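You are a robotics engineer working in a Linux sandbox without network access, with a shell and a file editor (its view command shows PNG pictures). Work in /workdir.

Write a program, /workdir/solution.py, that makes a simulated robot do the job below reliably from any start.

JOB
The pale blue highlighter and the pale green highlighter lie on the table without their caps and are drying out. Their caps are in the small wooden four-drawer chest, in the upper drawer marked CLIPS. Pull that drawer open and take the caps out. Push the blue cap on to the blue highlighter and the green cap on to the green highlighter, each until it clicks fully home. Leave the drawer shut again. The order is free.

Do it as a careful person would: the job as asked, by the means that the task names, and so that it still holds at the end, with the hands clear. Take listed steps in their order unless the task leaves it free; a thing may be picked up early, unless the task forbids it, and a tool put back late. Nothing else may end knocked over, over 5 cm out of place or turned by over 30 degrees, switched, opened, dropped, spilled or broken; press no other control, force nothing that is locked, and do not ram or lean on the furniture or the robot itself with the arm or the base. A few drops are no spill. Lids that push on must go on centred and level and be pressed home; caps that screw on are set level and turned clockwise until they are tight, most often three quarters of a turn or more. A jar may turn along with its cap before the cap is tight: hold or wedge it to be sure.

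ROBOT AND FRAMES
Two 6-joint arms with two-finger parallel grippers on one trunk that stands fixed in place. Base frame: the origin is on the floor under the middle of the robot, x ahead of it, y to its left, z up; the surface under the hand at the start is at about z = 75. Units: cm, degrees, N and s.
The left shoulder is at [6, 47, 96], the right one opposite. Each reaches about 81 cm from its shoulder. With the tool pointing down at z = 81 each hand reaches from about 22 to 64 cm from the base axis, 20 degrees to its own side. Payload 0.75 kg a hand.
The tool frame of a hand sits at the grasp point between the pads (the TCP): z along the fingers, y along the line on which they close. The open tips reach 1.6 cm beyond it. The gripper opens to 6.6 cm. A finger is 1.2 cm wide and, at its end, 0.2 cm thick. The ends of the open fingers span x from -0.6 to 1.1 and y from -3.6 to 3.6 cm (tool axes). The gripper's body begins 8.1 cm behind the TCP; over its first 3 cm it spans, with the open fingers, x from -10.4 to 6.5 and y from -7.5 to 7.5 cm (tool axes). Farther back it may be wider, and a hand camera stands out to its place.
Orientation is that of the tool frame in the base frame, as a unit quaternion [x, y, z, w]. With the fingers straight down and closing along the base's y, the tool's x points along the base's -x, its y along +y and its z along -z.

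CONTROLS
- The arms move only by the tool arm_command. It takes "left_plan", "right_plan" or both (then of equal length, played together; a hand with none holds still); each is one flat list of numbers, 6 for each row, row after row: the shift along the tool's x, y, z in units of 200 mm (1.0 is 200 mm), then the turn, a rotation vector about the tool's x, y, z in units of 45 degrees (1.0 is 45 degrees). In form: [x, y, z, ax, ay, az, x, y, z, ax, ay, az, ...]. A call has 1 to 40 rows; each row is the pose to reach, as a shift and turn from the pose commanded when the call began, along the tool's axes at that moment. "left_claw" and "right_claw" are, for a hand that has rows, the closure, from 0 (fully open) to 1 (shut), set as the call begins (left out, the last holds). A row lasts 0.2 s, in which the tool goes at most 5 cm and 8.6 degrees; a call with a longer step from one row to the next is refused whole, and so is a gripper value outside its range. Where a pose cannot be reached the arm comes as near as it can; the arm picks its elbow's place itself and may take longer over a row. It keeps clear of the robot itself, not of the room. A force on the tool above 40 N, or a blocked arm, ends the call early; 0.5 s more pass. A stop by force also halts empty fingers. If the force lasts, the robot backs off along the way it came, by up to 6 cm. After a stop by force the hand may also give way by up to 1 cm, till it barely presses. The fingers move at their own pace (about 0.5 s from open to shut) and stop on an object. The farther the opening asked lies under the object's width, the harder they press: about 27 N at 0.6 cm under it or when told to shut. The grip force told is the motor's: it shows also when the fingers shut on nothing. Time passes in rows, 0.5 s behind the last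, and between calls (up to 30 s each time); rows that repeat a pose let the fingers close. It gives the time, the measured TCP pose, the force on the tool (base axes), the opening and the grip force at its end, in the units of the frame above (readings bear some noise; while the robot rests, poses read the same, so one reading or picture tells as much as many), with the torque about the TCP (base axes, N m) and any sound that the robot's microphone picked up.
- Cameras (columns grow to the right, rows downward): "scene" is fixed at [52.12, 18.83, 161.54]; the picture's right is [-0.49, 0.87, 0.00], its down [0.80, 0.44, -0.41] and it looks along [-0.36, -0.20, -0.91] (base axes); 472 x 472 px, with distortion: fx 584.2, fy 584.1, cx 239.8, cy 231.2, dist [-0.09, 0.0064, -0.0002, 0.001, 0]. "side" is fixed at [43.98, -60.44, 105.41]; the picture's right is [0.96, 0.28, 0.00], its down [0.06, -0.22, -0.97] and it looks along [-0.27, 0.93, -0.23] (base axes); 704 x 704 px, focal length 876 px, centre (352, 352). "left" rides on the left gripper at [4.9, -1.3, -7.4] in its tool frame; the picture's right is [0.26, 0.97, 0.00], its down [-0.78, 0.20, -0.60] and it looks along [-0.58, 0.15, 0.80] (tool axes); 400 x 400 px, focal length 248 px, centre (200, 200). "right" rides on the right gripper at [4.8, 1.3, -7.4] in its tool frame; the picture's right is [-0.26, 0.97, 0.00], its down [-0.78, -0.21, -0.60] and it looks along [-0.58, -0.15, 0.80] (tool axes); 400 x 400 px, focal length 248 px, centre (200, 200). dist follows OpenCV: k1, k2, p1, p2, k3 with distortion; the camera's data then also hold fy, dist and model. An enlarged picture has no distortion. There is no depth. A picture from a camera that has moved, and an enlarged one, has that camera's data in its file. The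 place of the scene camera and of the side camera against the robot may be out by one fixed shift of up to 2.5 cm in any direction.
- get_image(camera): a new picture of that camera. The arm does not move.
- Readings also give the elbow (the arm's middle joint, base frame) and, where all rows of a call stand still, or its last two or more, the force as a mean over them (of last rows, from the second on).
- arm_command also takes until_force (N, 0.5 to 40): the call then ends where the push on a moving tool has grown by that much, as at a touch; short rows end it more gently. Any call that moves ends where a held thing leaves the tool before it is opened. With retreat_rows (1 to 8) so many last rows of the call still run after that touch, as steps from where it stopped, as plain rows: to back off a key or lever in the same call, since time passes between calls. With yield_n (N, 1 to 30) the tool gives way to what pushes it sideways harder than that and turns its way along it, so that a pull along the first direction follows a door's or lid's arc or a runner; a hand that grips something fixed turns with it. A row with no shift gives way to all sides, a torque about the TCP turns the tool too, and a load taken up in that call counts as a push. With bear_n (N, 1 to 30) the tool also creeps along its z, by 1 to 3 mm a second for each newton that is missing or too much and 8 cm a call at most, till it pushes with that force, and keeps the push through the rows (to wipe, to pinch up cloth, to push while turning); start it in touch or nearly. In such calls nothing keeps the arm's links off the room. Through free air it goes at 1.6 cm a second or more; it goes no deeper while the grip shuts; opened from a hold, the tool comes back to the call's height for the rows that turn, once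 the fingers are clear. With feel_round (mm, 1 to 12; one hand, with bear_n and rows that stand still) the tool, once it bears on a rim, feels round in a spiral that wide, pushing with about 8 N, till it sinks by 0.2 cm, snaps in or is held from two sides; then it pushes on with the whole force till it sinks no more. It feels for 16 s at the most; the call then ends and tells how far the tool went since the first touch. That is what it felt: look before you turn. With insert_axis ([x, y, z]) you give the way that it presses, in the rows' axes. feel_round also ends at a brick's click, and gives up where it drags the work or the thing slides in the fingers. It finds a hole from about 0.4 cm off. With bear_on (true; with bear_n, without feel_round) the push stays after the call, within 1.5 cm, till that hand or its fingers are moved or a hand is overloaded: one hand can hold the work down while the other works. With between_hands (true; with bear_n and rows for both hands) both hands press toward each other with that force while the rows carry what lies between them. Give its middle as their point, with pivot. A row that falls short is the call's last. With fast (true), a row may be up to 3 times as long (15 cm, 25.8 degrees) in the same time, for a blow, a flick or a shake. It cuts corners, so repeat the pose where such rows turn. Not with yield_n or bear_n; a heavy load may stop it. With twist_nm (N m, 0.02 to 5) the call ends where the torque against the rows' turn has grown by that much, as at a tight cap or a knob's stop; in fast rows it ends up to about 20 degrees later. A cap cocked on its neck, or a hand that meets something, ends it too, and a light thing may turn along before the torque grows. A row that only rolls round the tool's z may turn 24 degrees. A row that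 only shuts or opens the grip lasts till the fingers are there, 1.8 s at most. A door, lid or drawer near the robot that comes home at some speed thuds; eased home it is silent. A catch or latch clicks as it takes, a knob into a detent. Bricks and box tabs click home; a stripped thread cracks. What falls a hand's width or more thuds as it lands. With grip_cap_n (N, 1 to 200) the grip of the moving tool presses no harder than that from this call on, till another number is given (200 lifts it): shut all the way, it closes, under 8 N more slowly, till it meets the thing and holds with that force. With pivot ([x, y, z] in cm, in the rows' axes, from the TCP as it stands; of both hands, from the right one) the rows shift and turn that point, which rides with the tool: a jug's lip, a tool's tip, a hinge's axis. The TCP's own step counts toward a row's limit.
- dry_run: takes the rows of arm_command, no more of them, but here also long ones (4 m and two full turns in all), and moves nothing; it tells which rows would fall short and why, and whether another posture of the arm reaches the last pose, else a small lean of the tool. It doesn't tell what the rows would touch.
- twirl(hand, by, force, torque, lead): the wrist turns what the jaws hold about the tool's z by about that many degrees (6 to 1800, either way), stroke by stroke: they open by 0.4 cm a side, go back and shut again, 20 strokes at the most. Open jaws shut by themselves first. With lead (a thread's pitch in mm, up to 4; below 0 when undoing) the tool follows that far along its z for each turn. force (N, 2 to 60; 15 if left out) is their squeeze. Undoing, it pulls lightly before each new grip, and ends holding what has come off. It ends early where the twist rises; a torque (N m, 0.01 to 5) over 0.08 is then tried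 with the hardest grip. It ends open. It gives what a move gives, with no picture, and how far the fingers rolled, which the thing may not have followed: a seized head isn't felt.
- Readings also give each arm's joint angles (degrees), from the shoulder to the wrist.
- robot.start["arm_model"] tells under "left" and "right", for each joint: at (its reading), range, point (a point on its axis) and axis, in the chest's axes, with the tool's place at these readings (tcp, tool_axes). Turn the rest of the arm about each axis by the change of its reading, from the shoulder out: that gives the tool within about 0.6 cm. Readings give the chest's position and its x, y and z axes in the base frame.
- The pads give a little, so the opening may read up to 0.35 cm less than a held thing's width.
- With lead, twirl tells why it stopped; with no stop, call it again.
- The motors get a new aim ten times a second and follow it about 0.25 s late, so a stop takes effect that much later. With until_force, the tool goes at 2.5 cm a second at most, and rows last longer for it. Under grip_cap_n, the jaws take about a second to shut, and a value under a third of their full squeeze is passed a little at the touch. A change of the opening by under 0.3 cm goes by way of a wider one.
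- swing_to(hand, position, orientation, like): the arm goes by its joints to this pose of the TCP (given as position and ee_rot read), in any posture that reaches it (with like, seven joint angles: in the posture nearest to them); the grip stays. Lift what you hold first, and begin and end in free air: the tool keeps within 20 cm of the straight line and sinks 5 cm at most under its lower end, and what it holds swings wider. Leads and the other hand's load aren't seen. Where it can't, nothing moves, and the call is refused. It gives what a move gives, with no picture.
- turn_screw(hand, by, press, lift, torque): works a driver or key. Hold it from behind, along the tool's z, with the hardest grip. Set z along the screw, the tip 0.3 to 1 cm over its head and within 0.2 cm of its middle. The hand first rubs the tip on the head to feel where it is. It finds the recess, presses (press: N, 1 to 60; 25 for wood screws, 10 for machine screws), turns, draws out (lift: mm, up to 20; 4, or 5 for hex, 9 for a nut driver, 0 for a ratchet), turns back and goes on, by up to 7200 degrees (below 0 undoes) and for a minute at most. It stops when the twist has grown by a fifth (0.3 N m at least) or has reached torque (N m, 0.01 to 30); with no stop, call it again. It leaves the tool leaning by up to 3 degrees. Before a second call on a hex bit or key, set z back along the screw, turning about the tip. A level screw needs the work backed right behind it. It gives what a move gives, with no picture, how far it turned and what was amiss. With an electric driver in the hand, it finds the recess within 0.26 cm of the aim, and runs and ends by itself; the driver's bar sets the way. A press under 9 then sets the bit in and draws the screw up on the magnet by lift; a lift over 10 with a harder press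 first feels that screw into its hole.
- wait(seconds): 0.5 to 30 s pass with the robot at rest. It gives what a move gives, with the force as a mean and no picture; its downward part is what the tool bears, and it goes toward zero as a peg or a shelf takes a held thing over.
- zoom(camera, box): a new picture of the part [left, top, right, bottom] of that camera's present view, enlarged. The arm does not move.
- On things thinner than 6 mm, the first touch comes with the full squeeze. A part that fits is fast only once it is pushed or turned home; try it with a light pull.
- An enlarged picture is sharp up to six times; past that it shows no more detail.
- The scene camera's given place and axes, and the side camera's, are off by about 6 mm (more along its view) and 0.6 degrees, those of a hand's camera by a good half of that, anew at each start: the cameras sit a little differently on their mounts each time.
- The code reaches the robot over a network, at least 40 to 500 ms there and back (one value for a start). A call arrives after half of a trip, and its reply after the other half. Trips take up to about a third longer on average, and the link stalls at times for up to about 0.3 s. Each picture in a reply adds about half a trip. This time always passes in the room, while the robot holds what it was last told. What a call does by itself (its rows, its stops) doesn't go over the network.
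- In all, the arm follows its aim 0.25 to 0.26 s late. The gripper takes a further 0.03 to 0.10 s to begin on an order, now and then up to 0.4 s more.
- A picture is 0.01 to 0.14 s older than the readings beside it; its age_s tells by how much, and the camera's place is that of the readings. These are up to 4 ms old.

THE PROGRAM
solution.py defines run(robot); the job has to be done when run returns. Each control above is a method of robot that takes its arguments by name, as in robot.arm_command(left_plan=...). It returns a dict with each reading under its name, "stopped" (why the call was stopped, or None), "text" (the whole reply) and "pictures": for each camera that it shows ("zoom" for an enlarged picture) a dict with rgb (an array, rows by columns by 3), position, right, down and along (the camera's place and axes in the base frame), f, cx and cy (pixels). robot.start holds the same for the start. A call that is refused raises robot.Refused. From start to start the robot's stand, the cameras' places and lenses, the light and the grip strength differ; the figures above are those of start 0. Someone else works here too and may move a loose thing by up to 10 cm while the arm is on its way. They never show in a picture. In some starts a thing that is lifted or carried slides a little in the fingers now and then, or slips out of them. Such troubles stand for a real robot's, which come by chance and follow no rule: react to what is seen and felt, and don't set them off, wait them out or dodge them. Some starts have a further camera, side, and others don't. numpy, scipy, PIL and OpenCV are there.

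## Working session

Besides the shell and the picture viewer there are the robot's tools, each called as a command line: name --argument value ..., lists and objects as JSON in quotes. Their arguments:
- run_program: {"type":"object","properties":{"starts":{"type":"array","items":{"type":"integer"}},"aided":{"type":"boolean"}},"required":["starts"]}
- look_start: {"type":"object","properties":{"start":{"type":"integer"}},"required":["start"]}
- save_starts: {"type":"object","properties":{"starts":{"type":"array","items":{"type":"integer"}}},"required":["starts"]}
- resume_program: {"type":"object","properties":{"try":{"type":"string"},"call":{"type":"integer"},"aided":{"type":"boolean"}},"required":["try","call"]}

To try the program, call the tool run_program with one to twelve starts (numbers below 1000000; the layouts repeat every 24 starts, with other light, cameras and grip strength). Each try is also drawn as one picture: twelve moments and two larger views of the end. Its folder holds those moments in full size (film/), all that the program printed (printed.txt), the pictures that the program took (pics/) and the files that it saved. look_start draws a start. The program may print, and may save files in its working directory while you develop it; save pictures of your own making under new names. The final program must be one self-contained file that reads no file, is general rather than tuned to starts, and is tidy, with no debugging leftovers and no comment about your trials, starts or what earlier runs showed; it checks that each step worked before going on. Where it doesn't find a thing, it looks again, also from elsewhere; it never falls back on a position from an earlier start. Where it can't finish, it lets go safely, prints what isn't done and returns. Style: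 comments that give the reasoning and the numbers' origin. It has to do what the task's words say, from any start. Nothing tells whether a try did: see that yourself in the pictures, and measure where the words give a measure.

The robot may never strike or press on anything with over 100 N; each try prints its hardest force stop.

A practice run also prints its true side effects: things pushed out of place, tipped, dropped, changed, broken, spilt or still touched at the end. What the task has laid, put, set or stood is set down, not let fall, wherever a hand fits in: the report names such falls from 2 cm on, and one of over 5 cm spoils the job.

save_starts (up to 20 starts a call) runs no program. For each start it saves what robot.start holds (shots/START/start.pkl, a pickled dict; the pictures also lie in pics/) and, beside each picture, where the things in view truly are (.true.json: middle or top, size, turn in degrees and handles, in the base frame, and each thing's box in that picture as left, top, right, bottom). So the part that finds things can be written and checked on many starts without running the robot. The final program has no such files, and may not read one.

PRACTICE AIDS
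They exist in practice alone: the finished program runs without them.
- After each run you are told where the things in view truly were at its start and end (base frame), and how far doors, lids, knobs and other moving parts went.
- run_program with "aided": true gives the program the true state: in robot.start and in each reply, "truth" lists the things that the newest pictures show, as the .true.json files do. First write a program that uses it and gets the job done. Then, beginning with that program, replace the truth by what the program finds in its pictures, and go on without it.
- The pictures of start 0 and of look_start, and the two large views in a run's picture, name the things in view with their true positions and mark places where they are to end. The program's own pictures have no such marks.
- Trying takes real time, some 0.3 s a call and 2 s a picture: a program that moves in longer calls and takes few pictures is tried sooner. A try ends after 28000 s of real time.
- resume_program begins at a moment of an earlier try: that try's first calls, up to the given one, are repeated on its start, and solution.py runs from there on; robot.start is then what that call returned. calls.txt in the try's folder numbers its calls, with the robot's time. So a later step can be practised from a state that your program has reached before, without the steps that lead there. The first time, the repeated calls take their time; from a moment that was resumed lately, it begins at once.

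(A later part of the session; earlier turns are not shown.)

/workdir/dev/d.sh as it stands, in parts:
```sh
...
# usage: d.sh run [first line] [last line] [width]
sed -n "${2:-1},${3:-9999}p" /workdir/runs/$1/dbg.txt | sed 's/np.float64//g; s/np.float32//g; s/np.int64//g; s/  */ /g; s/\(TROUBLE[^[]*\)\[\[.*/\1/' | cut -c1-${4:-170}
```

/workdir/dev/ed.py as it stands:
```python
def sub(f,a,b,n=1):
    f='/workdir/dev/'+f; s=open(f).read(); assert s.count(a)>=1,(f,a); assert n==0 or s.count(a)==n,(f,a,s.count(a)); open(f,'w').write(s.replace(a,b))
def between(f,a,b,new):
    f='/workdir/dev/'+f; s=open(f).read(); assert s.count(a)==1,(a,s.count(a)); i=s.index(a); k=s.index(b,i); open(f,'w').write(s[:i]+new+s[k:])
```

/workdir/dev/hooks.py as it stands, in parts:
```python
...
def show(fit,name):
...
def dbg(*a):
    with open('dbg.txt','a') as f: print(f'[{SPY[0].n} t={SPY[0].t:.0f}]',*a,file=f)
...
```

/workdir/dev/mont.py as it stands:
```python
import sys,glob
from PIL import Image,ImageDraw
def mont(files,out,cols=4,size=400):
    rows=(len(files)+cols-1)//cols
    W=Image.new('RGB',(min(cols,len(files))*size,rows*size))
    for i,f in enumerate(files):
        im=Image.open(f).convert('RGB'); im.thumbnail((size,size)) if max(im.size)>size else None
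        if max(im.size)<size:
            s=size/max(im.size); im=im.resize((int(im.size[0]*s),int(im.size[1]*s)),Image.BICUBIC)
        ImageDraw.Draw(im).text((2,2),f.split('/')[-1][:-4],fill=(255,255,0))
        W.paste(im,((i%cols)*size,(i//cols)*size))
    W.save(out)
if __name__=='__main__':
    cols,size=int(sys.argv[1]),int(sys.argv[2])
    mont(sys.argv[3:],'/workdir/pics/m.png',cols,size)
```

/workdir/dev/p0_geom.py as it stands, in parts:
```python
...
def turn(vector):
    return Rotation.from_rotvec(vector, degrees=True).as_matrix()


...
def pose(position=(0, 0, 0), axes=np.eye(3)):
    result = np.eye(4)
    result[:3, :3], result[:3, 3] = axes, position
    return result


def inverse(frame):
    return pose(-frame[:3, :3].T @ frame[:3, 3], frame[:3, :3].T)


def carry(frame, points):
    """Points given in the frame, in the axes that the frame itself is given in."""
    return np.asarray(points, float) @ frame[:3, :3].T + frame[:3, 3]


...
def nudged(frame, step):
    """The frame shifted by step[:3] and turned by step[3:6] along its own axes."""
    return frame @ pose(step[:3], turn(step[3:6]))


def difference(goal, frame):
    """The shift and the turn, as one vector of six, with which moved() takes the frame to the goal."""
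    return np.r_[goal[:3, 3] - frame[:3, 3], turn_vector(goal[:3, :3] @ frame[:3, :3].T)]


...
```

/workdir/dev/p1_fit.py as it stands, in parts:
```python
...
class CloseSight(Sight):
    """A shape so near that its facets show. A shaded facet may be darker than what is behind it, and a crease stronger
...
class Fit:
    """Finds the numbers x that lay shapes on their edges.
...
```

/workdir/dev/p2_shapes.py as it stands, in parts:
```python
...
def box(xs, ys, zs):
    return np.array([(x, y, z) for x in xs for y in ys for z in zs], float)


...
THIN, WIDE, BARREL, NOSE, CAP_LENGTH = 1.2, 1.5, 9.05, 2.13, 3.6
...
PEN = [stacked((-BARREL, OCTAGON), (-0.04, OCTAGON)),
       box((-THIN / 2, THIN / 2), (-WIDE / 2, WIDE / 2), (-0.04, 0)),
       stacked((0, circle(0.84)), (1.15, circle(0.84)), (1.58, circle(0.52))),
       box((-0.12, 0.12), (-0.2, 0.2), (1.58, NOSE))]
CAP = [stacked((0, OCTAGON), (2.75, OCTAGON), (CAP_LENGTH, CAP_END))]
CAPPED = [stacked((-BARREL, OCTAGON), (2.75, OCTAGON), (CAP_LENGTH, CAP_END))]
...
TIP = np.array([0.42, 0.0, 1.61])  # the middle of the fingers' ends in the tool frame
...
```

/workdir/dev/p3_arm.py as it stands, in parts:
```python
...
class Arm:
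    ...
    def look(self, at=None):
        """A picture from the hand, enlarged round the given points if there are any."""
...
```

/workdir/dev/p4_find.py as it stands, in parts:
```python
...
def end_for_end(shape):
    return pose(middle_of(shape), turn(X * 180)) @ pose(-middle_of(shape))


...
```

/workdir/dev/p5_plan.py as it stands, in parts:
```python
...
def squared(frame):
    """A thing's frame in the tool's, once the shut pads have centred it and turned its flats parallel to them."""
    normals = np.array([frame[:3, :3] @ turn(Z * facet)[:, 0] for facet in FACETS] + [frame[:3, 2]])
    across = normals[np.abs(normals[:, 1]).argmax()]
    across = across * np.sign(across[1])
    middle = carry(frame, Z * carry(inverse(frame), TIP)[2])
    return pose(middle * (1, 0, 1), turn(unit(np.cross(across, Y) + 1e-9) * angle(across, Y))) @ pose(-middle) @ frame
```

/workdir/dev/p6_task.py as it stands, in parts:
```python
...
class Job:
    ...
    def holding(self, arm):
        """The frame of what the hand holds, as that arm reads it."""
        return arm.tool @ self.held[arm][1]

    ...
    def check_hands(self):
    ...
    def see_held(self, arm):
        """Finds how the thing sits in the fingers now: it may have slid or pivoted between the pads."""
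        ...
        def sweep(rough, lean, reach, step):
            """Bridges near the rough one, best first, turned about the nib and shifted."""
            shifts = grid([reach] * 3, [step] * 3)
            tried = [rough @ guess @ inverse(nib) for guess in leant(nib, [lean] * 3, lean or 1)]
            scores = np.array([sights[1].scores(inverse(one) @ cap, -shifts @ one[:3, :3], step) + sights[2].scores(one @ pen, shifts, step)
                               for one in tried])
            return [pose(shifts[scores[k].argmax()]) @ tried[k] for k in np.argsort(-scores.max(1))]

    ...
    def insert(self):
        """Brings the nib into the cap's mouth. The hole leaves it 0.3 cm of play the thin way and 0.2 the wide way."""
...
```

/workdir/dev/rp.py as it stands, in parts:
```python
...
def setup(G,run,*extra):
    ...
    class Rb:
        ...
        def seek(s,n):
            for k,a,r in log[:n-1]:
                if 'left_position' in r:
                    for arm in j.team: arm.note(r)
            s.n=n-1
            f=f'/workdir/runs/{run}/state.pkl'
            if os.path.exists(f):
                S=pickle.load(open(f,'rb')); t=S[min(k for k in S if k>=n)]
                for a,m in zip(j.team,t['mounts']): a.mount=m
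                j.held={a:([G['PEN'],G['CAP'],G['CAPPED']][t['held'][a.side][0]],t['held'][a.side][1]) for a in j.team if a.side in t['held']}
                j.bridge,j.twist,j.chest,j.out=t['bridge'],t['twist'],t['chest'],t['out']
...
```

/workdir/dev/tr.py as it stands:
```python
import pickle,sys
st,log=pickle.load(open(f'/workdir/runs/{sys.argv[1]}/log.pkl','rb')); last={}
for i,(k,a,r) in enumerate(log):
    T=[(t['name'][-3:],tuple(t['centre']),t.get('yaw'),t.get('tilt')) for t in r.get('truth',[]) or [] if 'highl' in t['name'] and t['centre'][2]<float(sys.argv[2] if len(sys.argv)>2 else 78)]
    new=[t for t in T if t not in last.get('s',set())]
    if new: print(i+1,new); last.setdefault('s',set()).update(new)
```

```bash
cd /workdir/dev; f(){ grep "table\|examine\|TROUBLE\|station\|grip \|realign\|held\|shut\|put \|SOUND" ../runs/$1/dbg.txt | sed 's/np.float[0-9]*//g; s/np.int64//g; s/array//g; s/[(),]//g; s/  */ /g; s/\(TROUBLE[^[]*\)\[\[.*/\1/' | cut -c1-125 | sed -n "$2"; }; echo == 7; f 029_start7 '12,52p'; python3 tr.py 029_start7 | tail -8 | cut -c1-160; echo == 3;  f 029_start3 '12,50p';  python3 tr.py 029_start3 84| grep cap | head -20 | cut -c1-160
```

```text
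== 7
[88 t=118] held right [-0.02 0. -0.02 -0.05 1.21 0.08] [0.86 0.84] [315]
[88 t=118] TROUBLE practice drop greet
[89 t=123] SOUND heard thud
[91 t=126] TROUBLE it slipped out of the left hand 
[97 t=139] table right 1 True [ 31.49 -11.39 75.52] [-0.21 0.98 -0.01] 0.96 23 0.04
[100 t=145] held right [ 0.02 -0. 0.02 0.46 -1.19 0.19] [0.72 0.7 ] [288]
[105 t=153] put 2.4 [-0.21 -0.12 -0.04 0.09 0.02 -0.27]
[111 t=162] table right 4 False [38. -9.75 75.98] [ 0. 1. -0.01] 1.0 46 0.08
[111 t=162] table right 1 True [ 32.05 -11.57 75.64] [-0.21 0.98 0. ] 1.0 19 0.02
[112 t=162] examine [-0.02 -0.04 -0.06] [ 0.2 -0.98 0.01] 47 [0.81 0.78 0.76 0.64 0.89 0.67 0.79 0.73]
[112 t=162] grip right 180.0 0.0 0.0 0.98 3.4
[112 t=162] grip right 0.0 30.0 0.0 0.72 3.4
[112 t=162] station [ 1.99 -26.99 -0.38] [-0.2 0.98 0.01] True
[115 t=171] realign [[-0.09 0.25 0.14] 1.0 41 0.06 [ 6.28 0.4 -1.19] 0.68 41 0.07 [5.86 0.01 0.05] 0.83 42 0.07 [ 5.88 1.79 -
[126 t=183] shut 1.37
[132 t=197] held right [ 0.01 0. -0.55 1.46 13.38 0.45] [0.67 0.77 0.67] [151]
[136 t=204] put 1.7999999999999998 [ 0.38 0.29 1.62 0.93 -1.12 0.15]
[142 t=217] table right 4 False [47.86 -9.78 75.82] [-0.01 1. 0.01] 1.0 47 -0.11
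[142 t=217] table right 1 True [ 45.33 -13.8 75.68] [-0.21 0.98 0. ] 1.0 20 0.1
[143 t=217] examine [-0.17 -0.02 -0.5 ] [-0.21 0.98 0. ] 90 [0.82 0.71 0.71 0.43 0.64 0.51 0.68 0.59]
[143 t=217] grip right 0.0 20.0 -20.0 0.06 2.4
[146 t=226] realign [[-0.14 0.42 -0.14] 1.0 39 0.01 [ 2.51 0.71 -0.49] 0.86 37 -0.22 [ 2.4 3.18 -0.21] 0.8 40 -0.21 [ 2.6 0.7
[163 t=244] shut 1.49
[166 t=246] held right [ 0.15 0.05 -0.06 0.38 0.67 -1.01] [0.62 0.58 0.6 ] [170]
[167 t=250] STOP stopped in row 3 right hand: the held thing left the tool; the commanded pose is now the measured one
[167 t=250] TROUBLE it slipped out of the right hand 
[172 t=255] table right 4 False [48.59 -9.35 75.89] [-0.15 0.99 0.01] 1.0 49 -0.11
[175 t=261] table right 4 False [48.63 -9.27 75.99] [-0.15 0.99 0. ] 1.0 48 -0.12
[175 t=261] table right 4 False [37.7 -9.92 75.64] [ 0.03 1. -0. ] 0.98 47 0.05
[175 t=261] table right 1 True [ 39.81 -16.64 76.78] [-0. 0. 1.] 0.77 13 0.07
[178 t=267] table right 4 False [37.55 -9.85 75.92] [0.03 1. 0.01] 1.0 48 0.06
[178 t=267] table right 1 True [ 38.88 -17.2 75.62] [0.84 0.54 0. ] 0.86 21 0.06
[188 t=285] table right 4 False [37.9 -9.74 75.91] [ 0.03 1. -0.01] 0.98 46 0.11
[188 t=285] table right 1 True [ 39.2 -17.38 75.56] [0.81 0.58 0. ] 0.89 19 0.08
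[207 t=322] SOUND heard thud
[214 t=333] table left 4 False [ 37.63 -11.37 75.79] [ 0.07 1. -0.03] 1.0 19 0.01
[217 t=337] table left 1 True [19.07 28.71 76.9 ] [-0. 0. 1.] 0.86 21 -0.0
[217 t=337] TROUBLE the blue cap was not found 
[222 t=344] table right 4 False [48.64 -9.39 75.91] [-0.14 0.99 0.01] 1.0 49 -0.11
[225 t=351] table right 4 False [48.63 -9.28 75.95] [-0.15 0.99 0. ] 1.0 48 -0.13
[225 t=351] table right 4 False [37.68 -9.96 75.59] [0.03 1. 0. ] 0.98 47 0.05
134 [('cap', (44.8, -11.1, 77.5), 104.0, 75)]
135 [('cap', (44.9, -11.0, 77.3), 102.0, 75)]
136 [('cap', (45.0, -10.9, 77.3), 101.0, 75)]
137 [('cap', (45.0, -11.0, 77.3), 101.0, 75)]
138 [('cap', (45.4, -13.4, 75.6), -79.0, 90)]
163 [('cap', (45.5, -13.3, 75.6), 167.0, 90)]
167 [('ter', (37.8, -9.5, 75.6), -17.0, 90), ('ter', (48.7, -9.0, 75.6), 2.0, 90), ('cap', (39.0, -17.0, 75.7), 126.0, 90)]
240 [('cap', (38.9, -17.2, 75.9), 128.0, 91)]
== 3
[94 t=118] held right [-0.02 -0. 0.03 -0.61 2.06 -0.5 ] [0.8 0.78] [284]
[94 t=118] TROUBLE practice drop greet
[95 t=122] SOUND heard thud thud
[97 t=126] TROUBLE it slipped out of the left hand 
[106 t=143] held right [ 0.05 -0.02 -0.03 1.87 0.42 0.33] [0.87 0.85] [268]
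[111 t=151] put 2.4 [-0.24 0.01 -0.01 0.33 0.19 -0.11]
[117 t=159] table right 4 False [ 33.01 -13.22 76.01] [ 0.03 1. -0.01] 1.0 43 0.08
[120 t=164] table right 4 False [ 43.45 -13.78 76.01] [ 0.02 1. -0. ] 0.98 47 -0.19
[120 t=164] table right 4 False [ 33.33 -13.57 75.84] [ 0.02 1. -0. ] 0.98 46 0.07
[143 t=205] table left 1 False [ 43.54 -15.62 75.61] [-0.04 1. 0.06] 0.82 28 -0.12
[143 t=205] table left 1 False [ 33.09 -16.05 75.64] [-0.01 -1. -0. ] 0.83 29 0.05
[143 t=205] table left 1 True [30.67 6.83 76.84] [-0. -0. 1.] 0.81 16 0.05
[146 t=211] table right 4 False [ 43.69 -14.13 75.96] [ 0.02 1. -0. ] 0.98 52 -0.18
[146 t=211] table right 4 False [ 33.52 -13.92 76.09] [0.03 1. 0. ] 0.98 49 0.05
[172 t=250] table right 4 False [ 43.6 -13.79 75.96] [0.02 1. 0. ] 0.98 47 -0.17
[198 t=297] table left 1 True [30.58 7.93 76.82] [ 0. -0. 1.] 1.0 14 0.09
[199 t=297] examine [-0.21 0.74 0.94] [ 0.01 -0.02 1. ] 15 [0.61 0.64 0.53 0.55 0.37 0.49 0.52 0.38 0.46]
[199 t=297] grip left 270.0 25.0 -6.0 0.75 3.0999999999999996
[202 t=302] realign [[-0. -1.45 -1.49] 0.81 32 -0.01 [-0.62 0.31 0.64] 0.87 38 0.03 [ 8.1 -1.02 0.84] 0.43 30 -0.62 [-0.11 -1
[204 t=305] TROUBLE it is no longer where it was seen 
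[209 t=310] table left 1 False [ 33.1 -15.33 75.62] [-0.01 1. 0.07] 0.86 28 0.04
[209 t=310] table left 4 False [ 43.48 -15.19 75.66] [ 0.01 1. -0.02] 1.0 22 -0.11
[209 t=310] table left 1 True [30.75 6.85 75.52] [-0.24 0.97 -0. ] 0.91 22 0.08
[210 t=310] examine [-0.18 0.31 0.89] [ 0.24 -0.97 0.03] 15 [0.46 0.65 0.55 0.43 0.56 0.66 0.88 0.65]
[210 t=310] grip left 0.0 42.0 0.0 0.79 3.4
[210 t=310] TROUBLE there is no room for the fingers 
[215 t=325] table left 1 False [ 33.09 -15.37 75.6 ] [-0.01 1. 0.07] 0.82 28 0.05
[215 t=325] table left 4 False [ 43.42 -15.12 75.73] [ 0.01 1. -0.02] 1.0 22 -0.1
[215 t=325] table left 1 True [30.76 6.81 75.5 ] [-0.24 0.97 0. ] 0.95 22 0.08
[216 t=325] examine [-0.15 0.2 0.92] [ 0.24 -0.97 0.03] 15 [0.39 0.63 0.56 0.43 0.54 0.47 0.89 0.65]
[216 t=325] grip left 0.0 42.0 0.0 0.76 3.4
[216 t=325] TROUBLE there is no room for the fingers 
[221 t=341] table left 1 False [ 43.56 -15.79 75.53] [-0.04 1. 0.06] 0.86 28 -0.11
[221 t=341] table left 1 False [ 33.09 -15.23 75.65] [-0.01 1. 0.07] 0.86 28 0.05
[221 t=341] table left 1 True [30.73 6.81 75.55] [-0.24 0.97 -0. ] 0.86 22 0.08
[224 t=348] table right 4 False [ 32.97 -13.15 76.12] [ 0.03 1. -0.02] 1.0 46 0.06
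[228 t=356] table left 1 True [30.51 8.02 76.89] [-0. -0. 1.] 1.0 14 0.07
[229 t=356] examine [ 0.15 0.05 -0.08] [ 0.01 -0.02 1. ] 65 [0.59 0.5 0.59 0.53 0.52 0.45 0.55 0.47 0.61]
[229 t=356] grip left 270.0 20.0 -10.0 0.55 3.0999999999999996
95 [('cap', (30.4, 7.3, 75.7), 14.0, 90)]
399 [('ter', (43.1, -16.0, 79.0), 42.0, 91), ('cap', (43.1, -10.7, 78.9), -53.0, 91)]
400 [('cap', (43.1, -10.7, 78.9), -52.0, 91)]
402 [('ter', (42.8, -15.8, 77.6), -41.0, 89), ('cap', (42.8, -10.4, 77.7), 38.0, 89)]
403 [('ter', (42.8, -15.7, 76.8), -40.0, 89), ('cap', (42.8, -10.4, 76.9), 51.0, 89)]
404 [('ter', (42.7, -15.7, 76.3), -41.0, 89), ('cap', (42.7, -10.4, 76.4), 50.0, 89)]
405 [('ter', (42.7, -15.7, 75.7), -35.0, 89), ('cap', (42.7, -10.4, 75.8), 54.0, 89)]
406 [('ter', (42.8, -15.7, 75.6), -1.0, 90), ('cap', (42.8, -10.3, 75.6), 5.0, 90)]
407 [('ter', (42.9, -15.5, 75.6), 0.0, 90), ('cap', (42.9, -10.1, 75.6), 5.0, 90)]
408 [('ter', (42.9, -15.5, 75.6), 3.0, 90), ('cap', (43.0, -10.1, 75.6), 4.0, 90)]
409 [('cap', (43.0, -10.1, 75.6), 0.0, 90)]
```

```bash
cd /workdir/runs; for d in 01[0-9]_* 02[0-6]_*; do [ -f $d/dbg.txt ] || continue; n=$(grep -c "SOUND heard.*snap" $d/dbg.txt); s=$(grep -o "slipped out of the [a-z]*\|held thing left the tool\|slid?" $d/dbg.txt | sort | uniq -c | tr -s ' ' | tr '\n' ';'); echo "$d snaps=$n $s"; done | awk '{k=$0; sub(/^[^ ]* /,"",k); c[k]=c[k]" "$1; n[k]++} END{for(k in c) print n[k], k, (n[k]<6? c[k]:"")}' | sort -rn
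```

```text
25 snaps=2  
7 snaps=0  
5 snaps=1   017_start2 018_start2 020_start0 022_start1 024_start1
1 snaps=2  1 slipped out of the right;  021_start4
1 snaps=2  1 slid?;  025_start1
1 snaps=1  1 slipped out of the right;  019_start0
1 snaps=0  4 held thing left the tool; 4 slipped out of the right;  021_start1
1 snaps=0  1 held thing left the tool; 1 slipped out of the left;  020_start4
```

```bash
cd /workdir/dev; for r in 020_start4 021_start4 019_start0 021_start1 025_start1; do echo == $r; grep -B4 -m1 "slipped\|slid?" ../runs/$r/dbg.txt | sed 's/  */ /g' | cut -c1-150; done; grep -h "heard\|stopped\|slip" ../runs/029_start4/dbg.txt | sed 's/  */ /g' | cut -c1-120;  grep "table\|examine\|TROUBLE\|station\|grip \|held\|shut\|put \|SOUND" ../runs/029_start4/dbg.txt | sed 's/np.float[0-9]*//g; s/np.int64//g; s/array//g; s/[(),]//g; s/  */ /g; s/\(TROUBLE[^[]*\)\[\[.*/\1/' | cut -c1-115 | grep -v "False" | sed -n '14,75p'
```

```text
== 020_start4
[71 t=82] table right 4 False [33.83 -8.62 75.74] [0. 1. 0.01] 1.0 50 0.05
[71 t=82] grip (180, 60, 0) 3.4 1.17
[73 t=86] STOP stopped in row 2 (left hand): the held thing left the tool; the commanded pose is now the measured one
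[73 t=86] SOUND heard thud, thud
[73 t=86] TROUBLE it slipped out of the left hand [[33.0, -9.4, 75.6, -166.0, 90], [43.0, -9.4, 75.6, -90.0, 90], [34.9, 7.0, 85.0, -93.0, 0], [31.0, 
== 021_start4
[55 t=63] miss [-0.18 -0.1 -2.62 -0.66 -0.01 -0.14]
[58 t=66] track [32.69 -8.75 75.66] 0.99 160 0.07
[58 t=66] miss [-0.13 0.01 0.02 0.16 -0.1 -0.21]
[59 t=68] shut 1.4
[60 t=69] TROUBLE it slipped out of the right hand [[33.3, -9.2, 75.6, -92.0, 90], [43.0, -9.4, 75.6, -90.0, 90], [35.0, 11.0, 85.0, -92.0, 0]]
== 019_start0
[224 t=274] miss [ 0.14 0.22 -2.48 -0.23 -0.49 0.23]
[227 t=276] track [42.9 -4.3 75.35] 1.0 155
[227 t=276] miss [-0.08 0.01 -0.14 -0.26 0.31 -0.12]
[228 t=279] shut 1.37
[229 t=280] TROUBLE it slipped out of the right hand [[33.0, -4.1, 75.6, 90], [42.9, -4.2, 75.6, 90], [38.0, 11.2, 93.3, 7], [32.9, 1.4, 75.6, 90]]
== 021_start1
[73 t=86] track [23.22 -6.91 76.29] 0.92 156 0.08
[73 t=86] miss [ 0.08 -0.07 0.03 0.12 -0.14 0.28]
[74 t=88] shut 1.31
[75 t=89] STOP stopped in row 4 (right hand): the held thing left the tool; the commanded pose is now the measured one
[75 t=89] TROUBLE it slipped out of the right hand [[22.6, -7.3, 75.6, -90.0, 90], [38.0, -9.4, 75.6, -90.0, 90], [29.9, 10.1, 85.0, -89.0, 0], [30.0,
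== 025_start1
[220 t=287] travel left 1.0 [np.float64(1.3)]
[223 t=295] held left [ 0.18 0.04 -0.84 1.52 -10.54 0.1 ] [0.47] [0.58] [155]
[224 t=295] held right [-0.03 -0.02 0.16 0.01 0.18 0.01] [0.78] [0.86] [302]
[225 t=295] greet [-0.59 -0.27 -0.92 2.35 6.6 1.77] [0.82] [331]
[229 t=306] TROUBLE slid? [0.82 0.38 0.76 0.4 ]
[102 t=128] SOUND heard thud
[104 t=132] TROUBLE it slipped out of the left hand [[32.2, -13.2, 86.4, -77.0, 50], [43.0, -9.4, 75.6, -90.0, 90], [27.
[310 t=442] STOP stopped in row 7 (right hand): the held thing left the tool; the commanded pose is now the measured one
[310 t=442] TROUBLE it slipped out of the right hand [[30.0, -8.1, 75.6, 88.0, 90], [43.5, -9.1, 75.6, -90.0, 90], [31.3
[374 t=537] SOUND heard snap
[441 t=629] STOP stopped in row 8 (right hand): the held thing left the tool; the commanded pose is now the measured one
[441 t=629] TROUBLE it slipped out of the right hand [[33.0, -10.8, 75.6, -1.0, 90], [37.7, -7.8, 75.7, 179.0, 90], [34.
[590 t=937] SOUND heard snap
[113 t=149] held right [ 0.02 -0. -0.01 0.18 -0.73 -0.01] [0.75 0.73] [289]
[118 t=156] put 2.4 [-0.1 -0.19 -0. 0.32 0.1 -0.23]
[124 t=164] table right 1 True [28.38 -3.47 75.71] [-0.54 0.84 0.01] 1.0 20 0.04
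[124 t=164] table right 1 True [36.78 5.37 75.71] [-0.97 0.23 0. ] 0.78 23 -0.01
[125 t=164] examine [ 0.08 0.03 -0.33] [ 0.55 -0.84 -0. ] 37 [0.77 0.72 0.81 0.67 0.72 0.75 0.89 0.79]
[125 t=164] grip right 180.0 30.0 0.0 0.73 3.4
[125 t=164] grip right 0.0 30.0 0.0 0.87 3.4
[125 t=164] station [ 2.07 -29.95 1.34] [-0.55 0.84 -0. ] True
[130 t=177] TROUBLE it is no longer where it was seen 
[135 t=182] table right 1 True [28.33 -3.53 75.71] [-0.54 0.84 0.01] 1.0 21 0.01
[135 t=182] table right 1 True [36.59 5.25 75.61] [ 0.99 -0.15 0. ] 0.79 24 -0.01
[136 t=182] examine [ 0.08 0.04 -0.35] [ 0.55 -0.84 -0. ] 37 [0.76 0.74 0.79 0.66 0.77 0.73 0.89 0.78]
[136 t=182] grip right 180.0 30.0 0.0 0.73 3.4
[136 t=182] grip right 0.0 30.0 0.0 0.86 3.4
[136 t=182] station [ 2.07 -29.95 1.33] [-0.55 0.84 -0. ] True
[141 t=195] TROUBLE it is no longer where it was seen 
[146 t=200] table right 1 True [28.32 -3.55 75.65] [-0.54 0.84 0. ] 1.0 21 0.01
[147 t=200] examine [ 0.1 0.04 -0.34] [ 0.55 -0.84 -0. ] 37 [0.78 0.71 0.79 0.68 0.83 0.72 0.87 0.76]
[147 t=200] grip right 180.0 30.0 0.0 0.67 3.4
[147 t=200] grip right 0.0 30.0 -10.0 0.55 3.4
[147 t=200] station [ 2.07 -29.95 1.34] [-0.55 0.84 -0. ] True
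[164 t=223] shut 0.0
[166 t=227] TROUBLE the fingers missed it 
[171 t=232] table right 1 True [28.36 -3.46 75.68] [ 0.56 -0.83 0. ] 1.0 21 0.01
[171 t=232] table right 1 True [36.91 5.68 75.55] [ 0.96 -0.29 -0.01] 0.71 24 -0.0
[172 t=232] examine [-0.01 -0.03 -0.21] [ 0.55 -0.84 0.01] 19 [0.83 0.61 0.72 0.65 0.78 0.6 0.65 0.56]
[172 t=232] grip right 180.0 30.0 0.0 0.7 3.4
[172 t=232] grip right 0.0 20.0 0.0 0.81 3.4
[172 t=232] station [ 2.07 -32.95 1.31] [-0.06 1. 0.01] True
[186 t=254] shut 1.36
[188 t=258] TROUBLE a pose is out of the right arm's reach 
[192 t=261] held right [ 0.07 -0.01 0.01 0.15 -2.9 -0.23] [0.86 0.88 0.79] [137]
[195 t=267] held right [-0.14 0.01 0.18 1.15 -1.88 1.21] [0.78 0.83 0.82] [166]
[200 t=273] put 2.4 [-0.39 -0.32 -0.32 -0.12 1.05 -0.05]
[203 t=278] TROUBLE the cap was taken up the wrong way round 
[208 t=283] table right 1 True [40.89 -6.61 75.8 ] [ 0.53 -0.85 -0. ] 1.0 22 0.07
[209 t=283] examine [-0.07 -0.07 -0.17] [ 0.54 -0.84 0. ] -143 [0.95 0.49 0.56 0.62 0.77 0.6 0.57 0.49]
[209 t=283] grip right 180.0 15.0 -10.0 0.49 2.9
[209 t=283] grip right 0.0 30.0 0.0 0.71 3.4
[209 t=283] station [ 2.07 -35.95 1.39] [-0.04 1. 0. ] True
[223 t=305] shut 1.36
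[227 t=314] held right [0.02 0.01 0.23 0.1 0.19 0.13] [0.84 0.82 0.7 ] [170]
[233 t=322] put 3.0 [-0.03 0.41 -0.21 0.42 -0.03 0.04]
[242 t=341] table right 1 True [ 40.16 -18.29 75.62] [-0. 1. 0.] 1.0 19 0.06
[243 t=341] examine [-0.11 -0.1 -0.45] [-0.01 1. 0. ] -82 [0.79 0.7 0.72 0.71 0.76 0.68 0.64 0.72]
[243 t=341] grip right 0.0 30.0 0.0 0.72 3.4
[263 t=367] shut 1.36
[266 t=369] held right [0.01 0. 0.11 1.68 1.14 0.8 ] [0.71 0.71 0.62] [148]
[270 t=382] held right [ 0.03 -0.03 -0.04 0.21 -0.58 0.84] [0.95 0.91 0.81] [147]
[285 t=402] shut 1.38
[291 t=416] grip right 0.0 20.0 0.0 0.78 3.4
[305 t=434] shut 1.39
[308 t=436] held left [-0.05 0.13 0.13 0.04 0.64 -1.79] [0.9 0.88] [162]
[309 t=436] held right [-0.01 0.02 0.01 0.08 -1.32 0.29] [0.78 0.81] [297]
[310 t=442] STOP stopped in row 7 right hand: the held thing left the tool; the commanded pose is now the measured 
[310 t=442] TROUBLE it slipped out of the right hand 
[315 t=447] grip right 0.0 30.0 0.0 0.73 3.4
[335 t=469] shut 1.39
[338 t=472] held left [ 0. 0.01 -0. -0.67 0.18 -0.38] [0.91 0.9 ] [162]
[339 t=472] held right [ 0. 0. -0.04 -0.15 -1.48 -0.41] [0.82 0.74] [283]
[343 t=486] held left [ 0. -0.02 -0.06 -0.01 -0.84 -0.65] [0.75 0.76] [178]
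[344 t=486] held right [-0.01 0.01 0.03 0.29 2.25 0.58] [0.85 0.68] [330]
```

```bash
cd /workdir/dev; awk -F'[][ ]' '$2>=438 && $2<=575' ../runs/029_start4/dbg.txt | grep -v "travel\|miss\|track" | sed 's/np.float[0-9]*//g; s/np.int64//g; s/array//g; s/[(),]//g; s/  */ /g; s/\(TROUBLE[^[]*\)\[\[.*/\1/' | cut -c1-175 | head -50; ls ../runs/029_start4/dbg | tail -90 | tr '\n' ' '
```

```text
[439 t=623] held left [-0.06 0.18 -0.1 -2.26 1.17 -2.2 ] [0.59 0.74] [161]
[440 t=623] held right [ 0.05 0.04 -0.08 -0.51 -2.06 0.69] [0.79 0.8 ] [318]
[440 t=623] meet [-10. -28. 13. 0. 35. 4.]
[441 t=629] STOP stopped in row 8 right hand: the held thing left the tool; the commanded pose is now the measured one
[441 t=629] TROUBLE it slipped out of the right hand 
[447 t=636] table right 1 False [33.9 -9. 75.71] [ 0.01 1. -0.01] 1.0 57 0.06
[447 t=636] table right 4 False [38.48 -6.93 75.76] [0.03 1. 0. ] 0.98 48 -0.1
[447 t=636] grip right 0.0 30.0 0.0 0.74 3.4
[450 t=641] realign [[-0.61 -0.27 0.28] 1.0 85 -0.03 [-0.61 -0.27 0.28] 1.0 85 -0.03 [-0.61 -0.27 0.28] 1.0 85 -0.03 [-0.66 0.17 -0.45] 0.95 81 -0.04 [-5.62 -3.66 -1.34] 0.81 
[461 t=652] shut 1.3
[464 t=654] held left [ 0.02 -0.01 -0.09 -0.06 -1.29 -0.01] [0.84 0.83] [148]
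[465 t=654] held right [ 0.04 -0.06 0.2 0.49 1.53 -0.54] [0.74 0.76] [307]
[465 t=654] meet [-10. -31. 13. 0. 35. 4.]
[469 t=668] held left [-0.02 0.01 0.09 0.31 1.55 -2.24] [0.81 0.81] [160]
[470 t=668] held right [-0.02 0.02 0.18 1.84 4.13 2.16] [0.73 0.74] [275]
[471 t=668] greet [ 0.6 -0.23 0.41 5.37 -1.21 -2.7 ] [0.67] [426]
[475 t=687] joint [ 1.59 -1.89 1.86 -8.41 4.91 -0.08] [0.71 0.44 0.63 0.87] [273 169 275 132] s [-2.14 1.85 1.09 5.4 5.88 -6.67] TRUE [-1.32 -7.07 1.07] 155/54 89/45
[479 t=697] joint [-0.76 -0.47 3.16 0.9 3.05 -3.78] [0.71 0.4 0.8 0.75] [272 35 227 165] s [-0.36 1.02 -0.69 3.9 1.22 2.76] TRUE [-2.39 -6.3 3.23] 155/54 87/42
[483 t=703] TROUBLE lost [0.74 0.33 0.76 0.81]
[484 t=708] TROUBLE the cameras have lost sight of pen or cap 
[488 t=711] held left [ 0.04 -0.03 -0.1 0.41 -0.66 0.66] [0.86 0.81] [152]
[489 t=711] held right [-0. -0. 0.01 0.12 -0.19 0.08] [0.73 0.72] [275]
[489 t=711] meet [-10. -31. 13. 0. 35. 4.]
[493 t=718] held left [-0.05 0.03 0.14 -0.23 1.27 -1.13] [0.8 0.81] [162]
[494 t=718] held right [ 0. 0. -0.03 0.54 -0.05 0.22] [0.78 0.76] [265]
[495 t=718] greet [ 0.67 -0.11 0.92 10.94 0.82 -4.83] [0.69] [383]
[499 t=737] joint [ 2.03 -2.03 0.99 -8.03 5.54 -4.84] [0.75 0.5 0.61 0.85] [253 206 298 127] s [-1.88 1.76 1.14 6.58 9.36 -2.95] TRUE [-1.53 -7.19 0.23] 158/59 90/44
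[503 t=749] TROUBLE lost [0.73 0.39 0.62 0.77]
[504 t=755] TROUBLE the cameras have lost sight of pen or cap 
[508 t=758] held left [ 0.03 -0. -0.06 -0.2 -0.44 -0.01] [0.81 0.78] [157]
[509 t=758] held right [ 0.01 0. -0.03 0.04 -0.04 0.06] [0.76 0.77] [268]
[509 t=758] meet [-10. -31. 13. 0. 35. 4.]
[513 t=765] held left [-0.03 -0.01 0.08 0.43 0.94 0.19] [0.8 0.8] [135]
[514 t=765] held right [-0. -0. 0.02 -0.18 0.2 -0.07] [0.74 0.76] [269]
[515 t=765] greet [ 0.62 -0. 1.03 10.72 1.12 -5.24] [0.64] [384]
[519 t=786] joint [ 1.64 -2.23 0.7 8.38 -3.79 -10.67] [0.74 0.6 0.42 0.81] [267 179 309 135] s [-1.22 1.78 1.64 -1.05 1.95 14.05] TRUE [-2.16 -7.42 0.19] 158/59 91/45
[523 t=798] TROUBLE lost [0.72 0.36 0.56 0.84]
[524 t=804] TROUBLE the cameras have lost sight of pen or cap 
[528 t=807] held left [ 0. -0.01 0. 0.11 0.91 0.07] [0.82 0.82] [164]
[529 t=807] held right [-0. -0. 0.01 0.1 -0.06 -0.02] [0.74 0.76] [265]
[529 t=807] meet [-10. -28. 13. 0. 35. 4.]
[533 t=814] held left [-0.01 -0. 0. -0.06 -0.27 -0.16] [0.82 0.82] [164]
[534 t=814] held right [-0. -0. 0. 0.08 -0.04 0.02] [0.72 0.74] [270]
[535 t=814] greet [ 0.58 -0.28 0.38 11.44 0.57 -5.01] [0.64] [417]
[539 t=834] joint [ 2.29 -2.21 1.28 -8.66 7.14 -6.46] [0.7 0.45 0.51 0.86] [266 206 244 138] s [-1.84 1.37 1.59 8.57 11.08 -1.57] TRUE [-1.5 -7.14 -0.03] 158/60 91/44
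[543 t=845] TROUBLE lost [0.73 0.37 0.56 0.81]
[544 t=852] TROUBLE the cameras have lost sight of pen or cap 
[548 t=855] held left [ 0.01 -0.01 -0.03 0.02 -0.74 0.54] [0.82 0.82] [161]
[549 t=855] held right [-0.01 -0.01 0.06 0.22 -0.25 0.03] [0.71 0.75] [264]
[549 t=855] meet [-10. -31. 13. 0. 35. 4.]
192_track.jpg 193_track.jpg 194_track.jpg 195_held.jpg 196_held.jpg 197_held.jpg 198_held.jpg 199_greet.jpg 200_joint.jpg 201_joint.jpg 202_joint.jpg 203_joint.jpg 204_joint.jpg 205_joint.jpg 206_held.jpg 207_held.jpg 208_held.jpg 209_held.jpg 210_greet.jpg 211_joint.jpg 212_joint.jpg 213_joint.jpg 214_joint.jpg 215_held.jpg 216_held.jpg 217_held.jpg 218_held.jpg 219_greet.jpg 220_joint.jpg 221_joint.jpg 222_joint.jpg 223_joint.jpg 224_held.jpg 225_held.jpg 226_held.jpg 227_held.jpg 228_greet.jpg 229_joint.jpg 230_joint.jpg 231_joint.jpg 232_joint.jpg 233_held.jpg 234_held.jpg 235_held.jpg 236_held.jpg 237_greet.jpg 238_joint.jpg 239_joint.jpg 240_joint.jpg 241_joint.jpg 242_joint.jpg 243_joint.jpg 244_joint.jpg 245_joint.jpg 246_joint.jpg 247_joint.jpg 248_joint.jpg 249_joint.jpg 250_joint.jpg 251_joint.jpg 252_joint.jpg 253_joint.jpg 254_held.jpg 255_held.jpg 256_joint.jpg 257_joint.jpg 258_held.jpg 259_pen.jpg 260_chest.jpg 261_chest.jpg 262_chest.jpg 263_chest.jpg 264_chest.jpg 265_chest.jpg 266_chest.jpg 267_chest.jpg 268_chest.jpg 269_chest.jpg 270_chest.jpg 271_chest.jpg 272_chest.jpg 273_chest.jpg 274_chest.jpg 275_chest.jpg 276_chest.jpg 277_chest.jpg 278_chest.jpg 279_chest.jpg 280_chest.jpg 281_chest.jpg 
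```

```bash
cd /workdir; D=runs/029_start4/dbg; python3 dev/mont.py 4 400 $D/199* $D/200* $D/201* $D/202* $D/210* $D/211* $D/212* $D/213*  $D/237* $D/238* $D/239* $D/240*; awk -F'[][ ]' '$2>=549 && $2<=590' runs/029_start4/dbg.txt | grep -v "travel\|miss\|track" | sed 's/np.float[0-9]*//g; s/np.int64//g; s/array//g; s/[(),]//g; s/  */ /g; s/\(TROUBLE[^[]*\)\[\[.*/\1/' | cut -c1-175 | head -12
```

```text
[549 t=855] held right [-0.01 -0.01 0.06 0.22 -0.25 0.03] [0.71 0.75] [264]
[549 t=855] meet [-10. -31. 13. 0. 35. 4.]
[553 t=862] held left [-0.01 0.01 0.03 -0.02 0.83 -0.83] [0.8 0.8] [163]
[554 t=862] held right [ 0. 0. -0.03 0.14 0.19 0.09] [0.74 0.76] [269]
[555 t=862] greet [ 0.42 -0.33 0.17 5.56 -0.67 -2.95] [0.68] [371]
[559 t=882] joint [ 2.01 -0.34 3.71 -0.48 -3.97 1.82] [0.75 0.84 0.45 0.81] [255 68 202 134] s [-0.4 -0.09 -0.57 -3.49 -0.45 -1.67] TRUE [-0.42 -7.28 -0.18] 158/59 91/50
[563 t=893] joint [ 0.53 -0.06 3.28 0.77 0.25 -5.7 ] [0.72 0.92 0.57 0.8 ] [260 83 157 169] s [ 0.2 -0.35 0.14 0.92 4.18 4.36] TRUE [-1.68 -5.76 0.05] 158/59 89/54
[567 t=899] joint [ 0.82 0.18 2.25 0.31 -1.72 2.06] [0.71 0.78 0.42 0.8 ] [246 113 250 163] s [ 0.03 0.04 0.07 -0.86 -1.72 -1.11] TRUE [-1.07 -5.13 -0.54] 158/59 99/53
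[571 t=905] joint [ 0.12 -0.03 2.33 0.13 -0.57 -0.65] [0.71 0.89 0.41 0.77] [254 108 230 169] s [-0. -0.05 -0.01 -0.77 0.09 0.74] TRUE [-1.7 -4.91 -0.56] 158/59 96/54
[577 t=913] joint [ 0.08 -0.08 1.37 1.3 0.69 0.15] [0.69 0.74 0.46 0.8 ] [227 111 190 158] s [ 0.01 -0.02 0.04 0.19 -0.59 0.88] TRUE [-1.55 -4.16 -1.04] 158/59 97/55
[581 t=919] joint [-0.12 0.12 0.71 -1.07 4.12 0.73] [0.68 0.8 0.53 0.72] [213 130 184 160] s [-0.02 0.17 -0.11 2.77 0.11 -2.28] TRUE [-1.18 -3.64 -1.25] 158/59 97/54
[585 t=925] joint [-0.06 0.02 0.11 0.33 8.21 -5.63] [0.66 0.74 0.59 0.81] [202 186 167 149] s [-0.01 0.07 0.08 7.68 4.98 2.57] TRUE [-1.03 -3.16 -1.59] 158/59 94/50
```

View /workdir/pics/m.png

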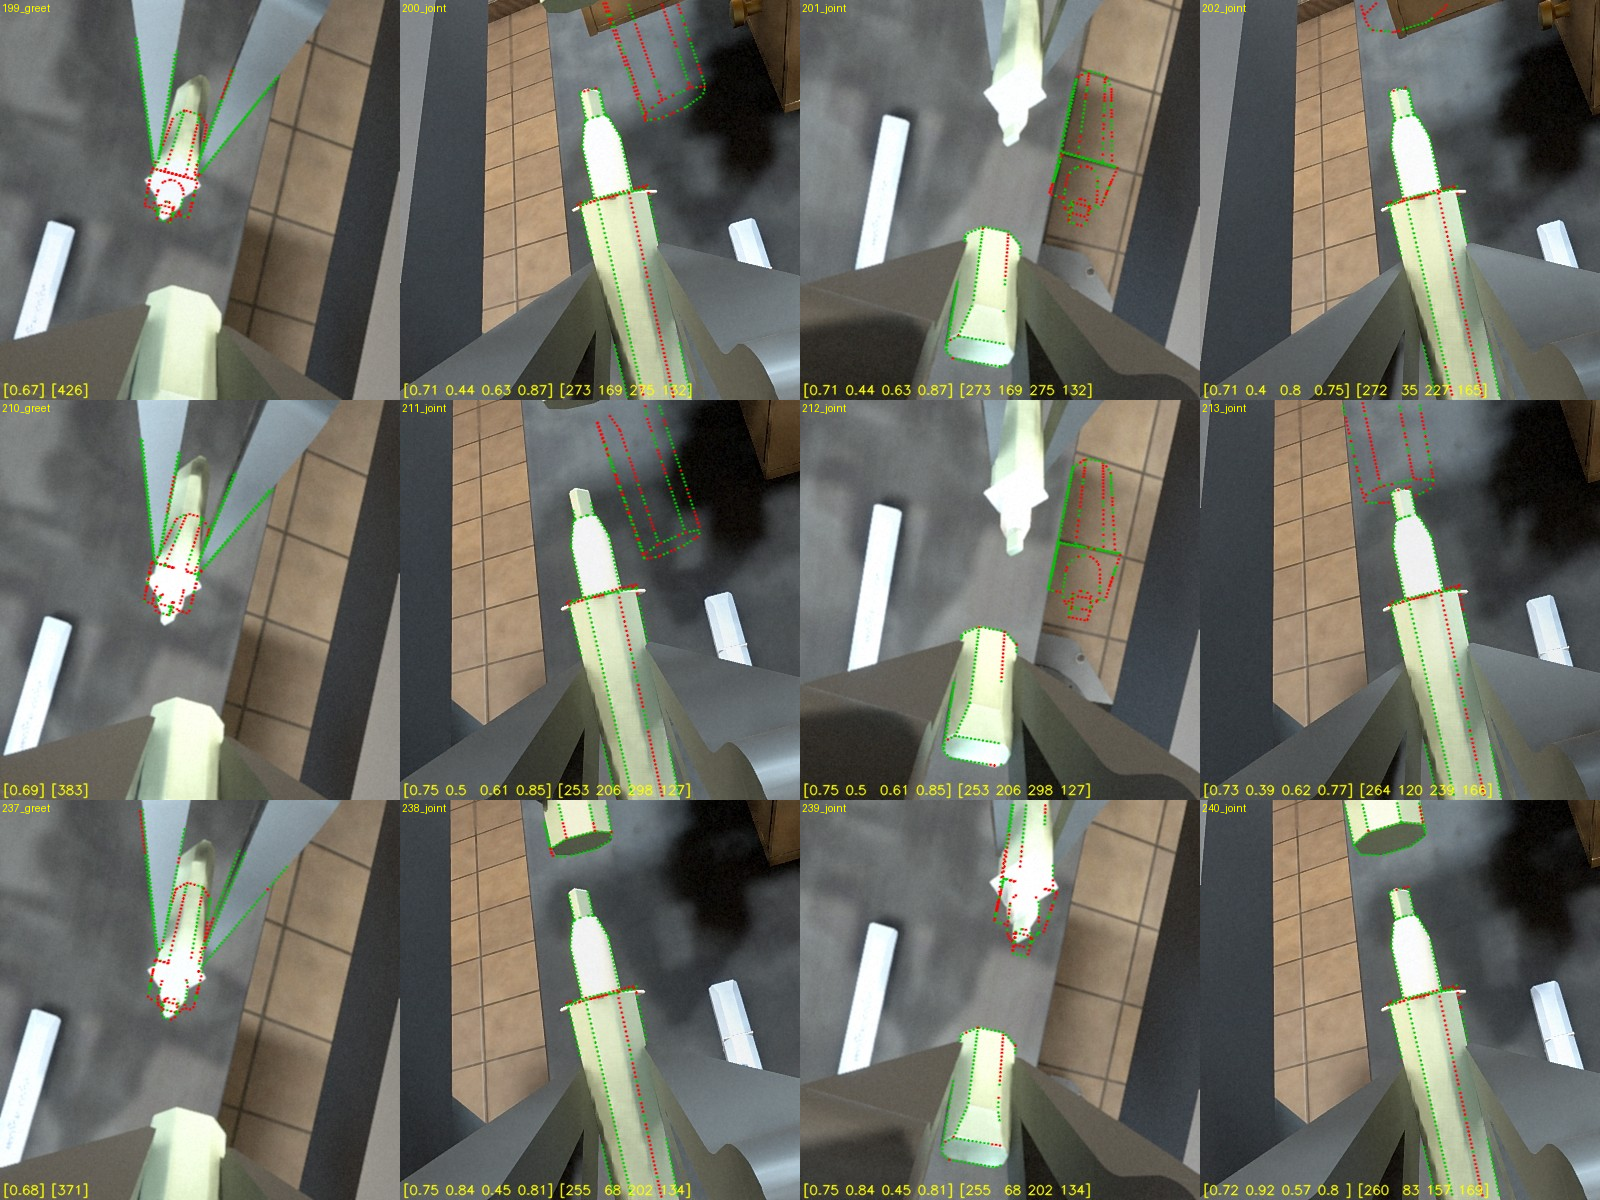

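```bash
cd /workdir/dev; cat > /tmp/e.py <<'EOF'
import sys; sys.path.insert(0,'/workdir/dev')
from ed import *
between('p6_task.py','    def see_held(self, arm):','    # ------------------------------------------------------------ bringing', '''    def see_held(self, arm):
        """Finds how the thing sits in the fingers now: it may have slid or pivoted between the pads."""
        shape, frame = self.held[arm]
        picture = arm.look(carry(self.holding(arm), box((-2, 2), (-1.5, 1.5), (-4, CAP_LENGTH + 1))))
        self.check_hands()
        sight, starts = CloseSight(picture, shape), [frame]
        if arm is self.right:  # on which facet it lay, and which end of a cap is which, show better from here than from afar
            starts += [squared(frame @ pose(axes=turn(Z * roll))) for roll in (45, 90, 135)]
            starts += [start @ end_for_end(CAP) for start in starts if shape is CAP]
        guesses = [(0, frame, self.holding(arm))]
        for start in starts:
            pivoted = [arm.tool @ pose(TIP, turn(Y * pitch)) @ pose(-TIP) @ start for pitch in range(-18, 19, 3)]
            guesses.append((0.03 if start is frame else 0.06, start, sight.sweep(pivoted, arm.tool[:3, :3], (1.3, 0.07, 1.3), (0.06, 0.06, 0.06))[0]))
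        fits = [(doubt, start, Fit([sight], lambda x, guess=guess: [nudged(guess, x)], [0.3, 0.1, 0.3, 2, 5, 2], (6, 4, 3, 3)))
                for doubt, start, guess in guesses]
        _, start, fit = max(fits, key=lambda entry: entry[2].overall - entry[0])
        show(fit, "held"); dbg("held", arm.side, difference(inverse(arm.tool) @ fit.frames[0], frame), np.array([entry[2].overall for entry in fits]), fit.seen)
        if fit.overall > 0.6:
            self.held[arm] = shape, inverse(arm.tool) @ fit.frames[0]
            self.origins[arm] = self.origins[arm] @ inverse(frame) @ start

''')
EOF
python3 /tmp/e.py; cat > t39.py <<'EOF'
# replays see_held
from rp import *
import glob,re,time
G=globals()
for d in sorted(sum([glob.glob('/workdir/runs/'+a) for a in sys.argv[2:]],[])):
    run_=d.split('/')[-1]; j,rb,log=setup(G,run_); txt=open(d+'/dbg.txt').read(); print(run_); last=-9
    for m in re.finditer(r'\[(\d+) t=\d+\] held right (.*)',txt):
        n=int(m.group(1))
        if n-last<int(sys.argv[1]) or log[n-1][0]!='zoom': continue
        last=n; rb.seek(n); j.right.still=True; j.origins[j.right]=pose(); t=time.time()
        G['dbg']=lambda *a: print('  ',n,['pen','cap','capped'][[id(PEN),id(CAP),id(CAPPED)].index(id(j.held[j.right][0]))],j.right.opening,a[3],a[4],round(time.time()-t,1))
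        j.see_held(j.right)
EOF
python3 t39.py 15 029_start4 029_start7 '026_start1*' '026_start2[01]'
```

```text
026_start13
   90 pen 1.37 [0.73 0.72 0.68 0.47 0.51] [251] 7.9
   182 capped 1.37 [0.66 0.69 0.66 0.61 0.56] [359] 9.2
   238 pen 1.37 [0.87 0.86 0.52 0.47 0.49] [282] 8.7
   286 capped 1.37 [0.88 0.88 0.63 0.65 0.64] [381] 10.8
026_start15
   81 pen 1.38 [0.82 0.74 0.52 0.48 0.49] [321] 9.7
   129 capped 1.38 [0.85 0.89 0.78 0.62 0.65] [418] 10.7
   179 pen 1.38 [0.88 0.77 0.51 0.49 0.5 ] [317] 8.8
   227 capped 1.38 [0.89 0.89 0.55 0.65 0.64] [419] 11.8
026_start18
   87 pen 1.38 [0.75 0.76 0.51 0.37 0.41] [306] 10.1
   135 capped 1.37 [0.93 0.89 0.59 0.53 0.76] [338] 10.1
   188 pen 1.38 [0.79 0.81 0.5  0.42 0.44] [308] 8.1
   236 capped 1.37 [0.89 0.88 0.6  0.54 0.6 ] [405] 9.3
026_start19
   84 pen 1.36 [0.86 0.84 0.42 0.45 0.53] [280] 9.7
   132 capped 1.36 [0.79 0.86 0.66 0.6  0.64] [381] 10.4
   195 pen 1.36 [0.9  0.91 0.53 0.5  0.54] [280] 9.6
   266 capped 1.36 [0.82 0.84 0.71 0.64 0.6 ] [388] 10.0
026_start20
   81 pen 1.36 [0.79 0.74 0.59 0.53 0.55] [256] 7.9
   129 capped 1.36 [0.84 0.81 0.7  0.67 0.87] [382] 10.0
   179 pen 1.36 [0.91 0.8  0.53 0.62 0.49] [282] 8.6
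   227 capped 1.36 [0.87 0.87 0.62 0.59 0.72] [381] 9.7
026_start21
   82 pen 1.37 [0.82 0.75 0.61 0.53 0.59] [255] 7.5
   130 capped 1.37 [0.92 0.91 0.63 0.66 0.84] [352] 9.9
   183 pen 1.37 [0.87 0.86 0.56 0.47 0.53] [275] 8.2
   263 capped 1.37 [0.86 0.85 0.61 0.61 0.76] [379] 10.0
029_start4
   95 pen 1.39 [0.8  0.77 0.63 0.5  0.5 ] [280] 8.8
   113 pen 1.38 [0.75 0.73 0.5  0.47 0.49] [289] 7.9
   192 cap 1.36 [0.86 0.88 0.62 0.54 0.64 0.79 0.66 0.63 0.59] [137] 5.9
   227 cap 1.36 [0.84 0.82 0.74 0.61 0.6  0.7  0.71 0.63 0.62] [170] 5.6
   266 cap 1.36 [0.71 0.71 0.51 0.46 0.53 0.62 0.42 0.55 0.52] [148] 5.1
   309 pen 1.39 [0.78 0.81 0.55 0.52 0.59] [297] 7.4
   339 pen 1.39 [0.82 0.74 0.59 0.54 0.5 ] [283] 8.8
   388 capped 1.38 [0.84 0.85 0.84 0.58 0.86] [417] 10.2
   440 pen 1.39 [0.79 0.8  0.54 0.44 0.5 ] [318] 8.6
   465 pen 1.3 [0.74 0.76 0.82 0.66 0.7 ] [329] 9.2
   489 pen 1.27 [0.73 0.72 0.89 0.55 0.79] [317] 8.5
   509 pen 1.27 [0.76 0.77 0.91 0.64 0.85] [319] 8.5
   529 pen 1.27 [0.74 0.76 0.92 0.53 0.84] [323] 7.9
   549 pen 1.27 [0.71 0.75 0.93 0.6  0.84] [320] 7.4
   597 pen 1.27 [0.59 0.57 0.66 0.44 0.72] [318] 7.6
029_start7
   82 pen 1.39 [0.8  0.78 0.57 0.53 0.53] [294] 9.7
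   100 pen 1.39 [0.72 0.7  0.47 0.44 0.45] [288] 9.4
   132 cap 1.37 [0.67 0.77 0.72 0.63 0.71 0.67 0.62 0.51 0.74] [151] 6.6
   166 cap 1.49 [0.62 0.58 0.69 0.56 0.7  0.6  0.63 0.52 0.66] [172] 5.1
   243 cap 1.12 [0.78 0.85 0.64 0.63 0.67 0.66 0.63 0.55 0.6 ] [176] 4.9
```

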